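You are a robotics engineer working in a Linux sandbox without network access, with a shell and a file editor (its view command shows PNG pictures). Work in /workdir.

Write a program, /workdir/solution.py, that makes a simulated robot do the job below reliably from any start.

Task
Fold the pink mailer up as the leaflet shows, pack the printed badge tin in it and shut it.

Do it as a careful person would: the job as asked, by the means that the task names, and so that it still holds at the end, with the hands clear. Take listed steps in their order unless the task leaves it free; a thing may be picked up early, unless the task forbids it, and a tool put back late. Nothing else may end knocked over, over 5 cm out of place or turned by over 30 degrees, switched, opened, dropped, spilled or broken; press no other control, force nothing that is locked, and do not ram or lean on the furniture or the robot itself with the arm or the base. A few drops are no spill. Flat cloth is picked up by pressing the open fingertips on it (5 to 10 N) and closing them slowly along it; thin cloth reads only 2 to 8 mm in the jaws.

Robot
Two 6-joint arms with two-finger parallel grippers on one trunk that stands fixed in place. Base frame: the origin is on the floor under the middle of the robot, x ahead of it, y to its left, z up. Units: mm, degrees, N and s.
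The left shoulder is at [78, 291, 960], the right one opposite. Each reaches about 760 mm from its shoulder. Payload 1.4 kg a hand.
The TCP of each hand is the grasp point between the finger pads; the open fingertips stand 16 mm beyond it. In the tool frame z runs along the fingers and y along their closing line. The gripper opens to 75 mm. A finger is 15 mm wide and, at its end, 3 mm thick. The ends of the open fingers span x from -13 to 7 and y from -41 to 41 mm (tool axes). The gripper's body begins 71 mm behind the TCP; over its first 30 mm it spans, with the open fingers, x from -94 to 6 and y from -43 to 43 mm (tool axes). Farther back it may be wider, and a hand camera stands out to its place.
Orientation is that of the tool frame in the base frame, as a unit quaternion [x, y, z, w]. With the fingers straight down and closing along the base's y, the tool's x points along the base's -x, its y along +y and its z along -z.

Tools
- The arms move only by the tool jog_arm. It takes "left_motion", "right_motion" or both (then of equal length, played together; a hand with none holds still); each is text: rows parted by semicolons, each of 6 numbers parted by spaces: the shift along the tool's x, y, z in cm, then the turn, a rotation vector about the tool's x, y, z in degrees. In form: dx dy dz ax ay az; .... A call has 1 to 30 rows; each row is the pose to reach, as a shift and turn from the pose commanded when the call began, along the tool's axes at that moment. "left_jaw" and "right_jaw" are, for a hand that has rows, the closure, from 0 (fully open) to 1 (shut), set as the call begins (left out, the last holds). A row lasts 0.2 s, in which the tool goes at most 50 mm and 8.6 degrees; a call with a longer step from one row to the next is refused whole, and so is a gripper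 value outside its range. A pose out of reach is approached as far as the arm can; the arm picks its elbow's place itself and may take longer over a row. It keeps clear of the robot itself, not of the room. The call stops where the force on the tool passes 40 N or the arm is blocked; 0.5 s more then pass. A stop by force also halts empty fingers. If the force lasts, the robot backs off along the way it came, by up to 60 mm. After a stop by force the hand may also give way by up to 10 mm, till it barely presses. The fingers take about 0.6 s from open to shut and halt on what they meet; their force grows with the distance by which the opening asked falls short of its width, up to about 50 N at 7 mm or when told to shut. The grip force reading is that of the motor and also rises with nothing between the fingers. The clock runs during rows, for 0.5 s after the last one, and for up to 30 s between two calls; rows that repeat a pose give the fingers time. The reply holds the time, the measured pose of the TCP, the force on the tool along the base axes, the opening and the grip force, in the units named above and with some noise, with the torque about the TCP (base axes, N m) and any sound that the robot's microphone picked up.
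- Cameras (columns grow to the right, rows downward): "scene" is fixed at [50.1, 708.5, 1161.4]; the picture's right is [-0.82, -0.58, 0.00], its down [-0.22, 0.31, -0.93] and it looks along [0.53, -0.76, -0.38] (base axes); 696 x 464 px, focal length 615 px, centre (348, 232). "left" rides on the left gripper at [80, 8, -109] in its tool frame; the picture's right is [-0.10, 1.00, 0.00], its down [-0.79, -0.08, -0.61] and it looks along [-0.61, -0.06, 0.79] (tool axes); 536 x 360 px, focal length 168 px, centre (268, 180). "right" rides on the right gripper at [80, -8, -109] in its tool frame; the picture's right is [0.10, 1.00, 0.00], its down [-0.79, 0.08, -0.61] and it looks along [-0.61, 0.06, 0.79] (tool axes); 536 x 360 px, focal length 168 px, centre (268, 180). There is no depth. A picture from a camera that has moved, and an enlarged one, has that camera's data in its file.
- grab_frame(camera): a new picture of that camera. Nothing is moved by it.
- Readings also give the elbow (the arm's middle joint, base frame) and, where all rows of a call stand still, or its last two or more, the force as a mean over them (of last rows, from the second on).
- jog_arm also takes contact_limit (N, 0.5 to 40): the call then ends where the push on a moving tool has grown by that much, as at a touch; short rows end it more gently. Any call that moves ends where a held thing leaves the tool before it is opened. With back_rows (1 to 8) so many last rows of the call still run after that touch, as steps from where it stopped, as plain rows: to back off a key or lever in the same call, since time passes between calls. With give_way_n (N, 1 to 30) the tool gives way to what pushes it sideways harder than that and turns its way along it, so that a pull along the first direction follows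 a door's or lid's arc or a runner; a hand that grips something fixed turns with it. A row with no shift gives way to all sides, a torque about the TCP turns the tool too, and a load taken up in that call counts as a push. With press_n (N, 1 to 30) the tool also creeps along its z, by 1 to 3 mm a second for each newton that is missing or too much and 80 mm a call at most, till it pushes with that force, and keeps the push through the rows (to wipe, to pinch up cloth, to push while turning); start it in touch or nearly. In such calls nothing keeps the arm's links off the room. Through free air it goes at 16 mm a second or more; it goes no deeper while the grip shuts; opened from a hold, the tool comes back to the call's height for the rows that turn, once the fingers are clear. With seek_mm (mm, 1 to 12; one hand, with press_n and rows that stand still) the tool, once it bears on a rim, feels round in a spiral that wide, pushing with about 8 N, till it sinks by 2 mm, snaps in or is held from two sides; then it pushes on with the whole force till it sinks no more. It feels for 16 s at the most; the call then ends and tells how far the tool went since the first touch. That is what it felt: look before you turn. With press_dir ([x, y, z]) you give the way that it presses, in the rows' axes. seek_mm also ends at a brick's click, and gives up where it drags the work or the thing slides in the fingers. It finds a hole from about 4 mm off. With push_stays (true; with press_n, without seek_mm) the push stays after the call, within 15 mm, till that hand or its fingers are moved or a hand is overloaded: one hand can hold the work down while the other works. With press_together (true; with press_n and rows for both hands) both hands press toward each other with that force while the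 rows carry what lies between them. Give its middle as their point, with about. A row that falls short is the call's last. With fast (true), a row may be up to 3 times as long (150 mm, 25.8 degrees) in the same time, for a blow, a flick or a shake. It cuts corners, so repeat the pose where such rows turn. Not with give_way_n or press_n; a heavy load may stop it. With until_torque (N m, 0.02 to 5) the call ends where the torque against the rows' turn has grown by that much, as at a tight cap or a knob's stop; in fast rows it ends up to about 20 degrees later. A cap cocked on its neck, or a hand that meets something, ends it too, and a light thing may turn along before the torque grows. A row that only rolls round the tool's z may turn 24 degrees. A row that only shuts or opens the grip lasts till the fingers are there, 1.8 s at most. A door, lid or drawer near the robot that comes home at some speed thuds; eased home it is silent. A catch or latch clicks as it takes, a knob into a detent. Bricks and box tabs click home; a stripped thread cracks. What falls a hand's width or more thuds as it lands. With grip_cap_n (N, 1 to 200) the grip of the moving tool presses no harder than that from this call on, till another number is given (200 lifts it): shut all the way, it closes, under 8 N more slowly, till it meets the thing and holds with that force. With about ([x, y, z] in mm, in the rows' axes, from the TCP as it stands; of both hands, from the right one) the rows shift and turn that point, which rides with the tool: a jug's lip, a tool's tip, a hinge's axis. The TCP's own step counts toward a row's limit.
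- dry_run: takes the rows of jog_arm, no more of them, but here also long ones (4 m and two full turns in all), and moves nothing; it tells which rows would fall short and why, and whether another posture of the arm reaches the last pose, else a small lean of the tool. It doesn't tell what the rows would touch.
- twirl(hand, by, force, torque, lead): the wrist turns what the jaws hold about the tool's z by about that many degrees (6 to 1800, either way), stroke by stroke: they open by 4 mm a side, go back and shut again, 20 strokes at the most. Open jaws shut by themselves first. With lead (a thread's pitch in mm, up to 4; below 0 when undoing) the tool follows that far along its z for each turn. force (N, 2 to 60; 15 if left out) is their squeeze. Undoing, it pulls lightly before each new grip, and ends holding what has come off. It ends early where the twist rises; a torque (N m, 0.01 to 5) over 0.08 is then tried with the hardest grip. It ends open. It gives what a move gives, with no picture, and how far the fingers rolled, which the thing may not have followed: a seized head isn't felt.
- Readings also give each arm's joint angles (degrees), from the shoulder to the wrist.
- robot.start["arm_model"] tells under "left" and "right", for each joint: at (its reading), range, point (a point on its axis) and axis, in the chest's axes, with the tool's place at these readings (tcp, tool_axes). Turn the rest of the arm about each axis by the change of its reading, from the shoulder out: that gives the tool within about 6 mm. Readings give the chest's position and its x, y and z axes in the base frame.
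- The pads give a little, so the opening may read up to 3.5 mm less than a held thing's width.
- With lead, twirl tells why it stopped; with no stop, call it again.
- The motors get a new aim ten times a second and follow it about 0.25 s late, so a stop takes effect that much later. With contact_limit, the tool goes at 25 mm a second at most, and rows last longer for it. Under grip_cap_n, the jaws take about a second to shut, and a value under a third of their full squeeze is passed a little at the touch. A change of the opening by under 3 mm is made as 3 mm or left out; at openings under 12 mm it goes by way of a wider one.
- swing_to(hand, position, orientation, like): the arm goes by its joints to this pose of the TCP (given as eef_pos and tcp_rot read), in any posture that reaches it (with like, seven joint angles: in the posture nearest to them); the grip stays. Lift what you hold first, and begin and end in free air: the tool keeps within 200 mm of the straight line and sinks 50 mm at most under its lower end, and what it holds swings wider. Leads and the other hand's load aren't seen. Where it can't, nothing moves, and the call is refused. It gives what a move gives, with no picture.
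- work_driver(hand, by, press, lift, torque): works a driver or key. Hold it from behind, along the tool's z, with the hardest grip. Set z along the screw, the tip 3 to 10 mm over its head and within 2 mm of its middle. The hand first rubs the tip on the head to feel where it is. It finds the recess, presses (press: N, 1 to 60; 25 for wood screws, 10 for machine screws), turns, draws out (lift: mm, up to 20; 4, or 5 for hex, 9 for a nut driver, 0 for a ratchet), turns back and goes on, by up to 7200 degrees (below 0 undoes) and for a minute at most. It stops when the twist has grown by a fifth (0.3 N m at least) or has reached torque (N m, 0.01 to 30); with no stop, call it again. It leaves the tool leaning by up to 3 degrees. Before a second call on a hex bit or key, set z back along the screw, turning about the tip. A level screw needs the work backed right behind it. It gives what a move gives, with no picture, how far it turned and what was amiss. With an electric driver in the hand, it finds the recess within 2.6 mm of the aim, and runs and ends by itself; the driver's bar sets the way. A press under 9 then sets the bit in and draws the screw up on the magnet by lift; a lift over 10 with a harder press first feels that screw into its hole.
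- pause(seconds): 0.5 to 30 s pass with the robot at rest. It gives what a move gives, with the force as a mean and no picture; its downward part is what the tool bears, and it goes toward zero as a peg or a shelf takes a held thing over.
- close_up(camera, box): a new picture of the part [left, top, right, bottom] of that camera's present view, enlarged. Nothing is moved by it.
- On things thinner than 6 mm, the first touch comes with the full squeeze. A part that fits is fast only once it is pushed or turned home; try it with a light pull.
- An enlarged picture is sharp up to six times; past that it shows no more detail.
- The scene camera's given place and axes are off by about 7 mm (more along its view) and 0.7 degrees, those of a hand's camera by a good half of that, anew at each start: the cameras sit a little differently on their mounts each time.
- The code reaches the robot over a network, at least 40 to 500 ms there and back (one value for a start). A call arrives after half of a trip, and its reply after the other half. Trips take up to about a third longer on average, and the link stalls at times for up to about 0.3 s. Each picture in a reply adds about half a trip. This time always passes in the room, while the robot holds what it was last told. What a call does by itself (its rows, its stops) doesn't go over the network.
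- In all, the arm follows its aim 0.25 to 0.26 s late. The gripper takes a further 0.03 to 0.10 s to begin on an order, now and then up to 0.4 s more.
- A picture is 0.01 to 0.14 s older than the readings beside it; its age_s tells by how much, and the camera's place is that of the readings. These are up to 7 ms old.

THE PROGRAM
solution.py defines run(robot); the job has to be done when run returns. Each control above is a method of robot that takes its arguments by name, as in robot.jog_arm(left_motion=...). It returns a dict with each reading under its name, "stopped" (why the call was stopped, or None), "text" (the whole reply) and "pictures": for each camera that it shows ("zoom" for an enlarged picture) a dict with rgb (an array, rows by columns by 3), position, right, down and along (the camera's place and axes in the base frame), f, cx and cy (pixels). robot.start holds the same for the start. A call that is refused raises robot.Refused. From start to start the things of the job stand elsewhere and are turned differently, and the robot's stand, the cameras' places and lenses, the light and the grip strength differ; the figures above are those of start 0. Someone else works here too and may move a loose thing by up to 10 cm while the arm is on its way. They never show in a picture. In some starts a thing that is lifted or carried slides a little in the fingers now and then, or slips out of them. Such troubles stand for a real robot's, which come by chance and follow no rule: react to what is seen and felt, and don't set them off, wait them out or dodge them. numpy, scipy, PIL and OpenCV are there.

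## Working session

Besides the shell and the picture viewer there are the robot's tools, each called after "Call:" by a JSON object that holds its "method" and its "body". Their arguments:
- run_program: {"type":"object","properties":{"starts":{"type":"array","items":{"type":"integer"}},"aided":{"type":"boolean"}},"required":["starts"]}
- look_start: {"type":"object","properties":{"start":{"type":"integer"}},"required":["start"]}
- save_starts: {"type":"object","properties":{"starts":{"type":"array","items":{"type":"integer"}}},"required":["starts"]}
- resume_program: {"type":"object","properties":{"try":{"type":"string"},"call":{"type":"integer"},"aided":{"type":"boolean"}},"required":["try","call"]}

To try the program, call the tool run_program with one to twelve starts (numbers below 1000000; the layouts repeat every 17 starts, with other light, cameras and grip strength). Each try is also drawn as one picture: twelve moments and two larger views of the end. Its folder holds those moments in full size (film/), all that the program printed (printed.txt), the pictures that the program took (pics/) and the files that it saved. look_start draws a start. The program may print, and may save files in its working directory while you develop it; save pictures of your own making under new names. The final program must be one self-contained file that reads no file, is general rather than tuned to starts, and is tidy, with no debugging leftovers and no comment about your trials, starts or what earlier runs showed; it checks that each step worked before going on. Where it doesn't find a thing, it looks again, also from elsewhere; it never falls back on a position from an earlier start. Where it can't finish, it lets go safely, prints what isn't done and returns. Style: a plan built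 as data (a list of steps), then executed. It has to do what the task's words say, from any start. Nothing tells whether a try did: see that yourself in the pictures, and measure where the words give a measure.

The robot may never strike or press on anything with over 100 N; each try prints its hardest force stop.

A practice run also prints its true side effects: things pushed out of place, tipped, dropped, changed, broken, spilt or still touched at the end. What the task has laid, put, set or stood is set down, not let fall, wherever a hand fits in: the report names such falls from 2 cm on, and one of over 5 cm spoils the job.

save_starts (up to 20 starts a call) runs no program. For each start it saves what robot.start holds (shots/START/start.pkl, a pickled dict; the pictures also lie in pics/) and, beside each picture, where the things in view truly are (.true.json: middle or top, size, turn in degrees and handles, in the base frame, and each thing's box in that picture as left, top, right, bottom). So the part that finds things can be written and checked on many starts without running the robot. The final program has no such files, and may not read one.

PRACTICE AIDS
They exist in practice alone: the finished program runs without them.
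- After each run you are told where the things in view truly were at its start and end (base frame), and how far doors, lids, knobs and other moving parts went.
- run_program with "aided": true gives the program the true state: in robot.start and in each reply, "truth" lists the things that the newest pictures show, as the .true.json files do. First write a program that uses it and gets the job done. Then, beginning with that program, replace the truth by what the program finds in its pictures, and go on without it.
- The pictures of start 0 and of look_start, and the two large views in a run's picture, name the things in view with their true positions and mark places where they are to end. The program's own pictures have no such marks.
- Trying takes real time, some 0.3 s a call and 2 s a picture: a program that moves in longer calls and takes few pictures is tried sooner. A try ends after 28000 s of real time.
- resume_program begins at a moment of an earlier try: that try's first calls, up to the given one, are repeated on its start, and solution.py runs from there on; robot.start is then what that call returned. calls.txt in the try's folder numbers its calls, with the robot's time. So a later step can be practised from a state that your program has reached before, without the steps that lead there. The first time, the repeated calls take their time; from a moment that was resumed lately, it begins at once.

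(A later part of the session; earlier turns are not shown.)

```bash
cd /workdir && cat fin/h_lay.py; cat dev/log.sh dev/st.sh; ls dev
```

```text
# ---------------------------------------------------------------- looking round and laying the work out

BENCHES = [(370, 70, -90), (370, 200, -90), (400, -60, -90), (420, 110, -90)]
SURVEY = [(200, -20, 200, 0, 5, 60), (150, -20, 180, 25, 20, 90), (130, 10, 150, 30, -10, 20),
          (150, 10, 150, 5, 25, 0), (170, -30, 120, 35, -8, 100), (210, 0, 120, -10, 12, 80)]
PIVOT = np.array([0, 47.0, 0])


def calibrate(job, bench):
    """Sights the flat blank from many sides, which tells the errors of both arms; gives the views."""
    shots, views = [], []
    for hand in HANDS:
        job.anchor(hand)
    for values in SURVEY:
        job.play({hand: Move(job.route(hand, on_table(bench) @ stance(hand, *values)), 0) for hand in HANDS}, 40)
        shots += [job.shoot(hand) for hand in HANDS]
        views += [job.view(shot) for shot in shots[-2:]]
    place = find_blank(views + [job.scene_view()])
    sightings = [seen for seen in map(sight_blank, shots, views, itertools.repeat(place)) if seen]
    if min(sum(seen.shot.hand == hand for seen in sightings) for hand in HANDS) < 3:
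        raise Setback("the flat mailer's outline is not clear")
    errors, places, misfit = fit_errors(job.rounds + [sightings], job.round_places + [place])
    if misfit > 2:
        raise Setback("the views of the mailer disagree")
    job.rounds, job.round_places, job.place = job.rounds + [sightings], places, places[-1]
    job.angles = dict.fromkeys(CREASES, 0.0)
    for hand, arm in job.arms.items():
        arm.errors = errors[hand]
        arm.aim = arm.tool
    for shot, view in zip(shots, views):
        view.camera = true_camera(shot, errors[shot.hand])
    return views


def survey(job):
    views = calibrate(job, BENCHES[job.attempt % len(BENCHES)])
    job.stand, job.tin = find_stand(views, job.place), find_tin(views, (420, 0), 450)
    if job.tin is None:
        raise Setback("the tin is not to be seen")
    job.front_edge = find_table_edge(views, 0, job.place[0] - 30, (-200, 400))
    job.right_edge = find_table_edge(views, 1, job.tin[1] - 55, (job.front_edge + 20, 700))
    job.flat_site, job.box_site = choose_flat_site(job), np.array([max(400, job.front_edge + 115), 40, -90])


def recalibrate(job):
    calibrate(job, (370, np.clip(job.place[1], 0, 80), -90))


def off_stand(job, place):
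    """A place of the flat blank, drawn toward the robot as far as the stand demands."""
    room = -apply(inv(job.stand.frame) @ on_table(place), RIM)[:, 0].max()
    return np.asarray(place, float) - X * max(0, 3 - room) / job.stand.frame[0, 0]


def choose_flat_site(job):
    """Where the back wall is to be raised: the floor on the table, and room for both hands."""
    poses = Rehearsal(job, BACK_WALL_STEPS).poses[::2]

    def cost(site):
        return abs(site[1] - 40) / 20 + abs(site[2] + 87) / 3

    x, best = max(345, job.front_edge + 78), (-math.inf, None)
    for site in sorted((off_stand(job, (x, y, yaw)) for y in range(20, 321, 20) for yaw in range(-99, -62, 4)), key=cost):
        if 8 - cost(site) < best[0]:
            break
        ease = min(8, *(job.ease(hand, on_table(site) @ tool) for hand, tool in poses))
        best = max(best, (ease - cost(site), site), key=lambda option: option[0])
    return best[1]


def drag_course(job):
    """Places of the flat blank on its way to its site, clear of the stand: first as it shifts, then as it turns."""
    first, last = (np.r_[apply(on_table(place), PIVOT)[:2], place[2]] for place in (job.place, job.flat_site))
    middle = np.r_[last[:2], first[2]]
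    return [[off_stand(job, place - turn(Z, place[2]) @ PIVOT)
             for place in np.linspace(a, b, int(norm((b - a) / (15, 15, 5))) + 2)[1:]]
            for a, b in ((first, middle), (middle, last))]


def drag(job, spots, course, force=8):
    """Presses a fingertip of one hand or both on spots of the card and takes it over the table through these places."""
    paths = {}
    for hand, spot in spots.items():
        tips = [apply(on_table(place), spot + (BOARD + 3) * Z) for place in [job.place, *course]]
        rots = [turn(Z, -90) @ attitude(hand, tilt, lean, 90) for tilt in (28, 42) for lean in (0, -10, 10, 20)]
        rot = max(rots, key=lambda rot: min(12, *(job.ease(hand, at_tip(rot, tip)) for tip in tips)))
        paths[hand] = [at_tip(rot, tip) for tip in tips]
    job.play({hand: Move(job.route(hand, shifted(path[0], 0, 0, 40), EARLY), 0) for hand, path in paths.items()}, 40)
    job.play({hand: Move(path[:1] * 3, push=[NO_PUSH, -force * Z]) for hand, path in paths.items()}, 12)
    job.play({hand: Move(path[1:], push=force * (0.45 * unit(np.diff(path, axis=0)[:, :3, 3]) - Z))
              for hand, path in paths.items()}, 10)
    job.place = course[-1]
    job.play({hand: Move([path[-1], path[-1], shifted(path[-1], 0, 0, 40)], push=[-force * Z, NO_PUSH])
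              for hand, path in paths.items()}, 14)


def turning_spot(hand, yaw):
    """A spot well on the card, as far to a hand's side of the pivot as can be when the blank is turned so."""
    spots = [PIVOT + radius * turn(Z, -yaw) @ Y * SIDE[hand] for radius in range(130, 60, -5)]
    patch = np.mgrid[-10:11:2, -10:11:2, 0:1].reshape(3, -1).T
    return next(spot for spot in spots if (panel_at(spot + patch) >= 0).all())


def lay_out(job):
    shift, swing = drag_course(job)
    if norm(shift[-1] - job.place) > 45:
        drag(job, {"left" if job.place[1] + shift[-1][1] > 0 else "right": 0.75 * PIVOT}, shift)
    else:
        swing = swing[:math.ceil(len(swing) / math.ceil(len(swing) / 13))]
        drag(job, {hand: turning_spot(hand, (job.place[2] + swing[-1][2]) / 2) for hand in HANDS}, shift + swing)
    job.look()


def near(place, site):
    return (abs(place - site) < (12, 22, 5)).all()


def laid_out(job):
    return near(job.place, job.flat_site)


# ---------------------------------------------------------------- the tin

def tin_room(job):
    """Gives, for a place of the tin, how far it is from all that the mailer and the hands will pass over."""
    lane = np.mgrid[0:251:10, -120:71:10, 0:1].reshape(3, -1).T
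    busy = np.vstack([apply(on_table(place), RIM[RIM_OUTERMOST]) for place in sum(drag_course(job), [])]
                     + [apply(on_table(job.box_site), lane)])
    return lambda tin: (abs(apply(inv(on_table(tin)), busy)[:, :2]) - TIN[:2] / 2).max(1).min()


def tin_grip(job, leans, *places):
    """The easiest grip on the tin, in its own frame, for taking it between places, with its ease."""
    grips = [at_tip(turn(Z, half) @ attitude("right", tilt, lean, 90), (0, 0, 9))
             for half, tilt, lean in itertools.product((0, 180), (-10, 5, 20, 35), leans)]
    eases = [min(job.ease("right", shifted(on_table(place) @ grip, 0, 0, z)) for place in places for z in (0, 60))
             for grip in grips]
    return max(zip(eases, grips), key=lambda option: min(option[0], 10) + option[0] / 50 - 30 * abs(option[1][2, 1]))


def seek_tin(job):
    views = []
    for y in (0, -120, 120):
        point = (np.clip(job.tin[0] - 60, 340, 430), np.clip(job.tin[1] + y, -380, -150), TABLE + 150)
        job.play({"right": Move(job.route("right", at_tip(turn(Z, y / 4) @ HAND_DOWN, point)), FULL_GAP)}, 40)
        views.append(job.view(job.shoot("right")))
        tin = find_tin(views, job.tin[:2], 140 * len(views))
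        if tin is not None:
            job.tin = tin
            return
    raise Setback("the tin is not to be seen")


def take_tin(job, place, leans):
    """Grips the tin so that it can be set down at a place, either way round; gives the tool's pose there."""
    for _ in range(4):
        goals = sorted((np.add(place, half * Z) for half in (0, 180)), key=lambda goal: -cos(goal[2] - job.tin[2]))
        options = [(*tin_grip(job, leans, job.tin, goal), goal) for goal in goals]
        ease, grip, goal = max(options, key=lambda option: min(option[0], 10))
        if ease < 1:
            raise Setback("the tin is out of reach")
        tool = inv(job.frame) @ on_table(job.tin) @ grip
        job.travel("right", shifted(tool, 0, 0, 60), FULL_GAP)
        seen = find_tin([job.view(job.shoot("right"))], job.tin[:2], 130)
        if seen is None:
            seek_tin(job)
            continue
        off, job.tin = seen - job.tin, seen
        if norm(off[:2]) < 5 and abs(sin(off[2])) < 0.09:
            job.move("right", tool, mm=12)
            job.move("right", gap=TIN[1] - 5)
            check_tin_held(job)
            return inv(job.frame) @ on_table(goal) @ grip
    raise Setback("the tin doesn't stay where it is seen")


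def check_tin_held(job):
    if not -3 < job.arms["right"].gap - TIN[1] < 4:
        raise Setback("the tin is not in the fingers")


def carry_tin(job, *path):
    """Takes the gripped tin along a path and sets it down at its end."""
    arm = job.arms["right"]
    grip = inv(arm.aim) @ on_table(job.tin)
    try:
        for tool in path:
            job.play({"right": Move(job.route("right", job.frame @ tool))})
            check_tin_held(job)
    finally:
        tin = arm.tool @ grip
        job.tin = np.r_[tin[:2, 3], math.degrees(math.atan2(tin[1, 0], tin[0, 0]))]
    job.move("right", push=-3 * Z)
    job.move("right", gap=TIN[1] + 9, push=NO_PUSH)
    job.lift("right", 80)


def park_tin(job):
    room = tin_room(job)

    def merit(place):
        corners = apply(on_table(place), TIN_RIM[:, :3])
        return min(room(place), job.stand.clearance(corners).min() - 15, corners[:, 1].min() - job.right_edge,
                   corners[:, 0].min() - job.front_edge, 30) - norm(np.subtract(place[:2], (470, -250))) / 20

    if job.attempt:
        seek_tin(job)
    if room(job.tin) < 15:
        x, y, _ = max(itertools.product(range(330, 551, 15), range(-380, -179, 15), [90]), key=merit)
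        goal = take_tin(job, (x, y, 90), (0, -12, 12))
        carry_tin(job, shifted(job.here("right"), 0, 0, 14), shifted(goal, 0, 0, 14), goal)
        seek_tin(job)
    if room(job.tin) < 5:
        raise Setback("the tin is still in the way")


#!/bin/bash
# log.sh [grep pattern] [run]
N=${2:-$(ls /workdir/runs | tail -1 | cut -d_ -f1)}
for R in $(ls -dv /workdir/runs/${N}_*); do echo "== $(basename $R)"; grep -E "${1:-.}" $R/log.txt | sed -E 's/\. / /g; s/\.\]/]/g; s/ +/ /g; s/\[ /[/g' | cut -c1-${W:-200}; done
#!/bin/bash
# st.sh run_start step nlines
echo "== $1"; sed -n "/STEP $2 /,\$p" /workdir/runs/$1/log.txt | grep -v "let_go+\|views+3 [lr]" | head -${3:-10} | sed -E 's/\. / /g; s/\.\]/]/g; s/ +/ /g; s/\[ /[/g' | cut -c1-${W:-170}
ed.py
f.sh
fake.py
layouts.pkl
layouts.py
log.sh
looks.py
mk.py
mock.py
sheet.py
st.sh
wrap.py
```

```bash
cd /workdir && cat dev/wrap.py; cat dev/mk.py
```

```text
# ===== dev wrapper
import pickle,sys,time,traceback
from PIL import Image
np.set_printoptions(precision=0,suppress=True,linewidth=200)
class Proxy:
    def __init__(s,r):
        s.r=r; s.start=r.start; s.Refused=r.Refused; s.n=0; s.T={}; s.f=open('log.txt','w'); s.t=0; s.scene=r.start.get('pictures',{}).get('scene'); s.note(r.start); s.step=-1; s.old={}; s.olds={}; s.where=""
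    def log(s,*a): print(f'[{s.n}]',*a,file=s.f,flush=True)
    def note(s,r):
        for t in (r.get('truth') or []): s.T[t['name'].replace('pink mailer ','').replace(' wall top',' top').replace(' wall','').replace('lid wing','wing').replace(' flap','')]=dict(t,n=s.n)
        s.t=r.get('t',s.t)
        if 'left_eef_pos' in r: s.last=r
        for l in r['text'].split('\n'):
            if l.startswith('heard'): s.log(l)
    def __getattr__(s,k):
        def f(**a):
            try: r=getattr(s.r,k)(**a)
            except s.Refused as e: s.n+=1; s.log('REFUSED',k,e); raise
            s.n+=1; s.note(r); return r
        return f
def short(k): return ''.join(w[0] for w in k.split()) if ' ' in k else k
def truth_of(P,since):
    ang={k:v['now'] for k,v in P.T.items() if 'now' in v and v['n']>since and k in PANELS}; m=P.T.get('pink mailer')
    if not m or m['n']<=since: return None,ang
    fr=panel_frames(ang); A=[(0,0,0)];Q=[m['centre']]
    for k in ang:
        if PANELS[k].parent=='floor': A.append(PANELS[k].crease);Q.append(P.T[k]['pivot'])
    return least_squares(lambda x:np.r_[(apply(on_table(x),A)-Q)[:,:2].ravel(),x[2]-m['yaw']],[*m['centre'][:2],m['yaw']]).x,ang
def state(job,since,tag):
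    P=job.robot; pl,ang=truth_of(P,since); m=P.T.get('pink mailer',{}); old=getattr(P,'old',{}); P.old=dict(job.angles)
    P.log(tag,job.place,'' if pl is None else 'err %s'%(job.place-pl),f"TILT {m['tilt']}" if m.get('tilt') else '',' '.join(f"{short(k)}={v:.0f}"+(f"({ang[k]:.0f})" if k in ang and abs(ang[k]-v)>2.5 else '') for k,v in job.angles.items() if abs(v-old.get(k,0))>2.5 or abs(ang.get(k,v)-v)>4))
def snap(job,name):
    P=job.robot; p=P.scene; d=np.r_[job.place[:2],790]-p['position']; z=d@p['along']; w=min(210*p['f']/z,347)
    u=np.clip(p['cx']+p['f']*(d@p['right'])/z,w,696-w); v=np.clip(p['cy']+p['f']*(d@p['down'])/z,w*2/3,464-w*2/3); n=P.n
    ims=[cv2.resize(P.close_up(camera='scene',box=[int(x) for x in (u-w,v-w*2/3,u+w,v+w*2/3)])['pictures']['zoom']['rgb'],(536,360))]+[P.grab_frame(camera=h)['pictures'][h]['rgb'] for h in name[1:]]
    Image.fromarray(np.hstack(ims)).save(f's{n:03d}_{name[0]}.png'); pl,ang=truth_of(P,n); old=getattr(P,'olds',{}); P.olds={**old,**ang}
    P.log('   snap',pl,P.T.get('pink mailer',{}).get('tilt') or '',' '.join(f'{short(k)}={v:.0f}' for k,v in ang.items() if abs(v-old.get(k,0))>1.5))
_fit,_look,_play,_init,_fe,_ft=fit_mailer,Job.look,Rig.play,Setback.__init__,fit_errors,find_tin
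_vi=View.__init__
def vi(s,p,c,b): _vi(s,p,c,b); s.raw=({k:p[k] for k in ('rgb','f','cx','cy')},b)
View.__init__=vi
def fit_mailer(views,place,angles,unsure,*a,**k):
    r=_fit(views,place,angles,unsure,*a,**k); PX.shares.append(round(r[2],2))
    pickle.dump(([(v.raw[0],v.camera,v.raw[1]) for v in views],place,angles,unsure,a,truth_of(PX,PX.n-len(views)-2)),open(f'look{PX.n:03d}.pkl','wb')); return r
def fit_errors(*a):
    r=_fe(*a); PX.log('calib',[len(x) for x in a[0]],'misfit %.2f'%r[2]); return r
def find_tin(views,*a,**k):
    r=_ft(views,*a,**k); t=PX.T.get('printed badge tin'); PX.log('tin',r,t and (t['centre'],t['yaw']))
    if len(views)<5: pickle.dump(([(v.raw[0],v.camera,v.raw[1]) for v in views],a,k,t),open(f'tin{PX.n:03d}.pkl','wb'))
    return r
def look(job,*a,**k):
    n=PX.n; PX.shares=[]
    try: _look(job,*a,**k)
    finally: state(job,n,f'  look{PX.shares}'.replace('np.float64',''))
def play(job,moves,*a,**k):
    fr=sys._getframe(1)
    while fr.f_code.co_name in ('move','travel','lift','sweep','<lambda>'): fr=fr.f_back
    PX.where=f'{fr.f_code.co_name}+{fr.f_lineno-fr.f_code.co_firstlineno}'
    try: _play(job,moves,*a,**k)
    finally:
        if job.place is not None:
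            for h in moves:
                arm=job.arms[h]; B=inv(job.frame); c=tip_of(B@arm.aim); e=tip_of(B@arm.tool)-c
                if PX.step in TRACE or norm(e)>11: PX.log('   ',PX.where,h[0],'aim',c,'err',e,'push',B[:3,:3]@arm.push,'gap',arm.gap)
    if PX.step in SNAP and fr.f_code.co_name not in ('views','calibrate','take','leave','let_go'): snap(job,(PX.where,list(moves)[0]))
def init(s,*a): _init(s,*a); PX.log('SETBACK',getattr(PX,'where',''),str(a[0])[:230])
Job.look,Rig.play,Setback.__init__=look,play,init
def run(robot):
    global PX
    PX=Proxy(robot); PX.shares=[]; job=Job(PX); first=0; states={}
    if RESUME:
        d,first,PX.n,PX.scene,PX.T=pickle.loads(RESUME)
        for h in HANDS: job.arms[h].__dict__.update(d['arms'][h])
        d.pop('arms'); d['holds']={h:(Press if len(v)>3 else Clamp)(*v) for h,v in d['holds'].items()}; d['stand']=Stand(*d['stand']); d['rounds']=[[Sighting(Shot(*s),c,w) for s,c,w in r] for r in d['rounds']]; job.__dict__.update(d)
    try:
        for i,step in list(enumerate(PLAN))[first:LAST+1]:
            PX.step=i; PX.log(f'STEP {i} {step.name} t={PX.t:.0f}')
            try: carry_out(job,step)
            except (Setback,robot.Refused) as e: PX.log('GAVE UP',e); print('GAVE UP',i,step.name,e); job.let_go(); return
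            if i==0: PX.log('edges',np.r_[job.front_edge,job.right_edge,job.stand.frame[0,3]],'site',job.flat_site)
            if step.act in (survey,recalibrate): state(job,PX.n-8,'  at')
            PX.pause(seconds=.5); d={k:v for k,v in job.__dict__.items() if k!='robot'}; d['arms']={h:a.__dict__ for h,a in job.arms.items()}; d['stand']=tuple(job.stand); d['holds']={h:tuple(v) for h,v in job.holds.items()}; d['rounds']=[[(tuple(s._replace(picture=None)),c,w) for s,c,w in r] for r in job.rounds]
            states[PX.n]=pickle.dumps((d,i+1,PX.n,{k:v for k,v in PX.scene.items() if k!='rgb'},PX.T)); pickle.dump(states,open('states.pkl','wb'))
        PX.log(f'END t={PX.t:.0f}')
    except Exception: PX.log("CRASH",[l[:110] for l in traceback.format_exc().splitlines() if "^^" not in l][-5:]); print('CRASH')
#!/usr/bin/env python3
"""mk.py [last=N] [snap=a,b] [trace=a,b] [res=RUN:CALL] [extra=file] | final"""
import sys,glob,pickle,py_compile,os
os.chdir('/workdir'); A=dict((a.split('=')+[''])[:2] for a in sys.argv[1:])
s=''.join(open(f).read() for f in sorted(glob.glob('fin/[a-z]_*.py')))
if 'final' not in A:
    res=None
    if 'res' in A: r,c=A['res'].split(':'); res=pickle.load(open(glob.glob(f'runs/{r}/states.pkl')[0],'rb'))[int(c)]
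    s+=f"\nLAST={A.get('last',99)}\nSNAP=[{A.get('snap','')}]\nTRACE=SNAP+[{A.get('trace','')}]\nRESUME={res!r}\n"+open('dev/wrap.py').read()+(open(A['extra']).read() if 'extra' in A else '')
open('solution.py','w').write(s); py_compile.compile('solution.py',doraise=True)
```

```bash
cd /workdir && W=220 dev/log.sh "Setback|SETBACK|stopped|STOP" 057; grep -n "left the tool" -r runs/057_*/log.txt | cut -c1-300 | head
```

```text
== 057_start0
== 057_start1
[409] SETBACK views+3 the mailer is not to be seen as expected
[431] SETBACK views+3 the mailer is not to be seen as expected
== 057_start3
[400] SETBACK roll_side+32 stopped in row 6 (right hand): the force on the tool passed its limit at 40 N (the readings are from after the stop); the commanded pose is now the measured one
[422] SETBACK views+3 the mailer is not to be seen as expected
== 057_start5
[385] SETBACK roll_side+32 stopped in row 6 (left hand): the force on the tool passed its limit at 40 N (the readings are from after the stop); the commanded pose is now the measured one
[474] SETBACK crease_wing+18 stopped in row 3 (left hand): the held thing left the tool; the commanded pose is now the measured one
[496] SETBACK views+3 the mailer is not to be seen as expected
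== 057_start6
== 057_start7
[366] SETBACK views+3 the mailer is not to be seen as expected
[388] SETBACK views+3 the mailer is not to be seen as expected
== 057_start8
== 057_start9
runs/057_start5/log.txt:78:[474] SETBACK crease_wing+18 stopped in row 3 (left hand): the held thing left the tool; the commanded pose is now the measured one
```

```bash
cd /workdir && for s in 0 1 3 7 6; do echo "== $s"; sed -n '/STEP 6 /,/STEP 21 /p' runs/057_start$s/log.txt | grep -E "look|STEP|heard|SETBACK" | sed -E 's/\. / /g; s/\.\]/]/g; s/ +/ /g; s/\[ /[/g; s/STEP ([0-9]+) .* t=/S\1 t=/; s/look\[[^]]*\] \[[^]]*\] err \[[^]]*\]//' | cut -c1-130 | tr '\n' ' ' ; echo; done
```

```text
== 0
[127] S6 t=252 [142]  back=84 lbe=-3 rbe=-12 [143] S7 t=310 [150]   [160]   [161] S8 t=345 [174]  lfe=23 [186]  front=19 lfe=31 [187] S9 t=406 [202]  front=44 [203] S10 t=437 [216]  front=50 lfe=4 [217] S11 t=468 [240]  front=87 lfe=-10 rfe=-17 [241] S12 t=513 [255]  front=72 lfe=87(95) [256] S13 t=552 [265]  back=69 lfe=87(95) lbe=88 [266] S14 t=579 [273]  lfe=88(95) [286]  lfe=88(94) rfe=94 [287] S15 t=627 [297]  lfe=88(94) rbe=91(94) [298] S16 t=656 [310]  front=88 back=85 lfe=88(94) [311] S17 t=688 [318]  lfe=89(94) [332]  lo=23 [333] S18 t=731 [347]  ro=24 [348] S19 t=760 [362] heard: click, click [372]  back=87 lfe=89(94) ro=90 rt=79 ri=99 [382]  rt=90 ri=90 [383] S20 t=837 [397] heard: click, click [407]  lo=90 lt=80(82) li=99 [417]  lbe=90 lt=90 li=90 [418] S21 t=914 
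== 1
[136] S6 t=270 [151]  back=83 lbe=-3 rbe=-11 [152] S7 t=326 [159]   [169]  back=79 [179]   [180] S8 t=380 [193]  lfe=21 [205]  front=19 lfe=31 [206] S9 t=440 [220]  front=45 [221] S10 t=470 [234]  front=50 lfe=3 [235] S11 t=500 [258]  front=86 lfe=-5 rfe=-12 [259] S12 t=544 [272]  front=69 lfe=87(92) [273] S13 t=581 [282]  back=69 lfe=86(92) lbe=88(91) [283] S14 t=608 [290]  lfe=86(92) [303]  lfe=86(92) rfe=91(95) [304] S15 t=655 [314]  back=63 lfe=86(92) rfe=90(95) rbe=91(94) [315] S16 t=683 [327]  front=87 back=82 lfe=86(92) rfe=90(95) [328] S17 t=715 [335]  lfe=87(92) rfe=90(95) [349]  back=79 lo=9 [363]  lo=24 [364] S18 t=783 [378]  ro=25 [379] S19 t=811 [409] SETBACK views+3 the mailer is not to be seen as expected [409]  TILT 44 back=78(82) lfe=88(76) lbe=89(28) lo=24(7) ro=90 rt=80(59) ri=99(120) [431] SETBACK views+3 the mailer is not to be seen as expected [431]  TILT 48 lfe=88(76) lbe=89(31) lo=24(8) rt=80(59) ri=99(120) 
== 3
[165] S6 t=371 [180]  back=82 lbe=-4 rbe=-12 [181] S7 t=431 [188]   [198]   [199] S8 t=472 [212]  lfe=23 [224]  front=20 lfe=32 [225] S9 t=538 [239]  front=48 [240] S10 t=572 [253]  lfe=4 [254] S11 t=606 [277]  front=88 lfe=-11 rfe=-19 [278] S12 t=656 [292]  front=72 lfe=91(96) [293] S13 t=698 [303]  back=66 lfe=90(96) lbe=90 [304] S14 t=728 [311]  lfe=91(96) [324]  lfe=91(96) rfe=93(96) [325] S15 t=781 [335]  lfe=91(96) rfe=92(96) rbe=92(95) [336] S16 t=812 [348]  front=89 back=83 lfe=91(96) rfe=91(96) [349] S17 t=848 [356]  lfe=91(96) rfe=91(96) [370]  lo=24 rfe=90(96) [371] S18 t=895 [385]  rfe=90(95) ro=24 [386] S19 t=927 [400] SETBACK roll_side+32 stopped in row 6 (right hand): the force on the tool passed its limit at 40 N (the readings are from af [422] SETBACK views+3 the mailer is not to be seen as expected [422]  TILT 41 front=88(83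) lfe=91(76) lbe=90(75) ro=90 rt=80(65) ri=99(115) 
== 7
[115] S6 t=233 [130]  back=82 lbe=-3 rbe=-11 [131] S7 t=290 [138]   [148]  back=80 [149] S8 t=326 [162]  lfe=21 [174]  front=20 lfe=31 [175] S9 t=388 [190]  front=44 [191] S10 t=420 [204]  front=50 lfe=3 [205] S11 t=452 [228]  front=87 lfe=-8 rfe=-16 [229] S12 t=498 [243]  front=72 lfe=92(95) [244] S13 t=537 [253]  back=68 lbe=89 [254] S14 t=565 [261]   [274]  rfe=104(95) [275] S15 t=614 [285]  rfe=104(95) rbe=93 [286] S16 t=643 [298]  front=88 back=82 rfe=104(95) rw=3 [299] S17 t=676 [306]  rfe=103(95) [320]  lo=23 rfe=102(95) [321] S18 t=718 [335]  rfe=102(94) ro=23 [336] S19 t=747 [366] SETBACK views+3 the mailer is not to be seen as expected [366]  TILT 24 lfe=93(81) lo=23(33) rfe=102(90) ro=90 rt=80(57) ri=99(121) [388] SETBACK views+3 the mailer is not to be seen as expected [388]  TILT 87 back=81(87) lfe=93(82) rfe=102(89) rbe=91(87) ro=90(52) rt=80(44) ri=99(71) 
== 6
[116] S6 t=255 [131]  back=84 lbe=-3 rbe=-12 [132] S7 t=315 [139]   [149]   [150] S8 t=355 [163]  lfe=21 [175]  front=20 lfe=31 [176] S9 t=422 [191]  front=43 [192] S10 t=456 [205]  front=50 lfe=4 [206] S11 t=490 [229]  front=90 lfe=-27 rfe=-26 [230] S12 t=539 [244]  front=78 lfe=93(96) [245] S13 t=582 [254]  back=68 lbe=87 [255] S14 t=611 [262]   [275]  front=74 rfe=91(96) [276] S15 t=664 [286]  rfe=90(96) rbe=92(95) [287] S16 t=695 [299]  front=91 back=83 rfe=90(96) rw=2 [300] S17 t=730 [307]  rfe=91(96) [321]  lo=24 rfe=91(96) [322] S18 t=777 [336]  rfe=91(95) ro=24 [337] S19 t=809 [351] heard: click, click [361]  back=87 ro=88 rt=79 ri=99 [371]  rt=90 ri=90 [372] S20 t=894 [386] heard: click, click [396]  lo=88 lt=79(82) li=99 [406]  lfe=90 lbe=90 lt=90 li=90 [407] S21 t=977 
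```

```bash
cd /workdir; W=200 dev/log.sh "carry_tin|tin " 057 | head -60
```

```text
== 057_start0
[0] STEP 0 find the mailer, the tin and the leaflet t=0
[21] tin [502 -181 51] ([498.0, -179.0, 752.0], 51.0)
[22] STEP 1 set the tin aside t=32
[24] tin [462 -232 50] ([458.0, -230.0, 752.0], 50.0)
[26] tin [463 -232 50] ([458.0, -230.0, 752.0], 50.0)
[36] tin [466 -290 -90] ([462.0, -288.0, 752.0], 90.0)
[418] STEP 21 pack the tin t=914
[420] tin [466 -291 -90] ([462.0, -288.0, 752.0], 90.0)
[427] carry_tin+6 r aim [-0 2 12] err [-8 10 11] push [0 0 0] gap 55.0
[428] carry_tin+11 r aim [-0 2 12] err [-8 11 10] push [0 0 -3] gap 55.0
[432] tin [403 47 -87] ([398.0, 47.0, 755.0], 93.0)
== 057_start1
[0] STEP 0 find the mailer, the tin and the leaflet t=0
[21] tin [356 -15 -26] ([361.0, -11.0, 752.0], -26.0)
[22] STEP 1 set the tin aside t=30
[24] tin [355 -13 -26] ([361.0, -11.0, 752.0], -26.0)
[34] tin [538 -246 -90] ([547.0, -240.0, 752.0], -90.0)
== 057_start3
[0] STEP 0 find the mailer, the tin and the leaflet t=0
[21] tin [504 -158 76] ([502.0, -166.0, 752.0], 76.0)
[22] STEP 1 set the tin aside t=36
[24] tin [503 -162 76] ([502.0, -166.0, 752.0], 76.0)
[34] tin [463 -292 -90] ([461.0, -296.0, 752.0], 89.0)
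== 057_start5
[0] STEP 0 find the mailer, the tin and the leaflet t=0
[21] tin [410 -37 -76] ([410.0, -36.0, 752.0], -76.0)
[22] STEP 1 set the tin aside t=32
[24] tin [410 -33 -77] ([410.0, -36.0, 752.0], -76.0)
[34] tin [539 -245 -90] ([540.0, -243.0, 752.0], -90.0)
[422] STEP 21 pack the tin t=936
[424] tin [538 -247 -91] ([540.0, -243.0, 752.0], -90.0)
[436] tin [388 45 -89] ([387.0, 41.0, 755.0], -89.0)
== 057_start6
[0] STEP 0 find the mailer, the tin and the leaflet t=0
[21] tin [487 -181 -65] ([486.0, -176.0, 752.0], 115.0)
[22] STEP 1 set the tin aside t=36
[24] tin [486 -181 -65] ([486.0, -176.0, 752.0], 115.0)
[34] tin [463 -293 -90] ([464.0, -285.0, 752.0], 90.0)
[407] STEP 21 pack the tin t=977
[409] tin [464 -295 -90] ([464.0, -285.0, 752.0], 90.0)
[421] tin [403 53 -87] ([400.0, 55.0, 755.0], 93.0)
== 057_start7
[0] STEP 0 find the mailer, the tin and the leaflet t=0
[21] tin [435 -211 -63] ([447.0, -219.0, 752.0], 117.0)
[22] STEP 1 set the tin aside t=32
[24] tin [434 -212 -63] ([447.0, -219.0, 752.0], 117.0)
[34] tin [463 -291 -90] ([476.0, -297.0, 752.0], 89.0)
== 057_start8
[0] STEP 0 find the mailer, the tin and the leaflet t=0
[21] tin [408 -211 64] ([403.0, -208.0, 752.0], 65.0)
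[22] STEP 1 set the tin aside t=30
[24] tin [407 -213 64] ([403.0, -208.0, 752.0], 65.0)
[34] tin [463 -292 -90] ([459.0, -286.0, 752.0], 90.0)
[417] STEP 21 pack the tin t=881
[419] tin [463 -293 -90] ([459.0, -286.0, 752.0], 90.0)
[431] tin [386 38 -84] ([378.0, 39.0, 755.0], 97.0)
== 057_start9
[0] STEP 0 find the mailer, the tin and the leaflet t=0
[21] tin [509 -40 -32] ([510.0, -37.0, 752.0], -32.0)
```

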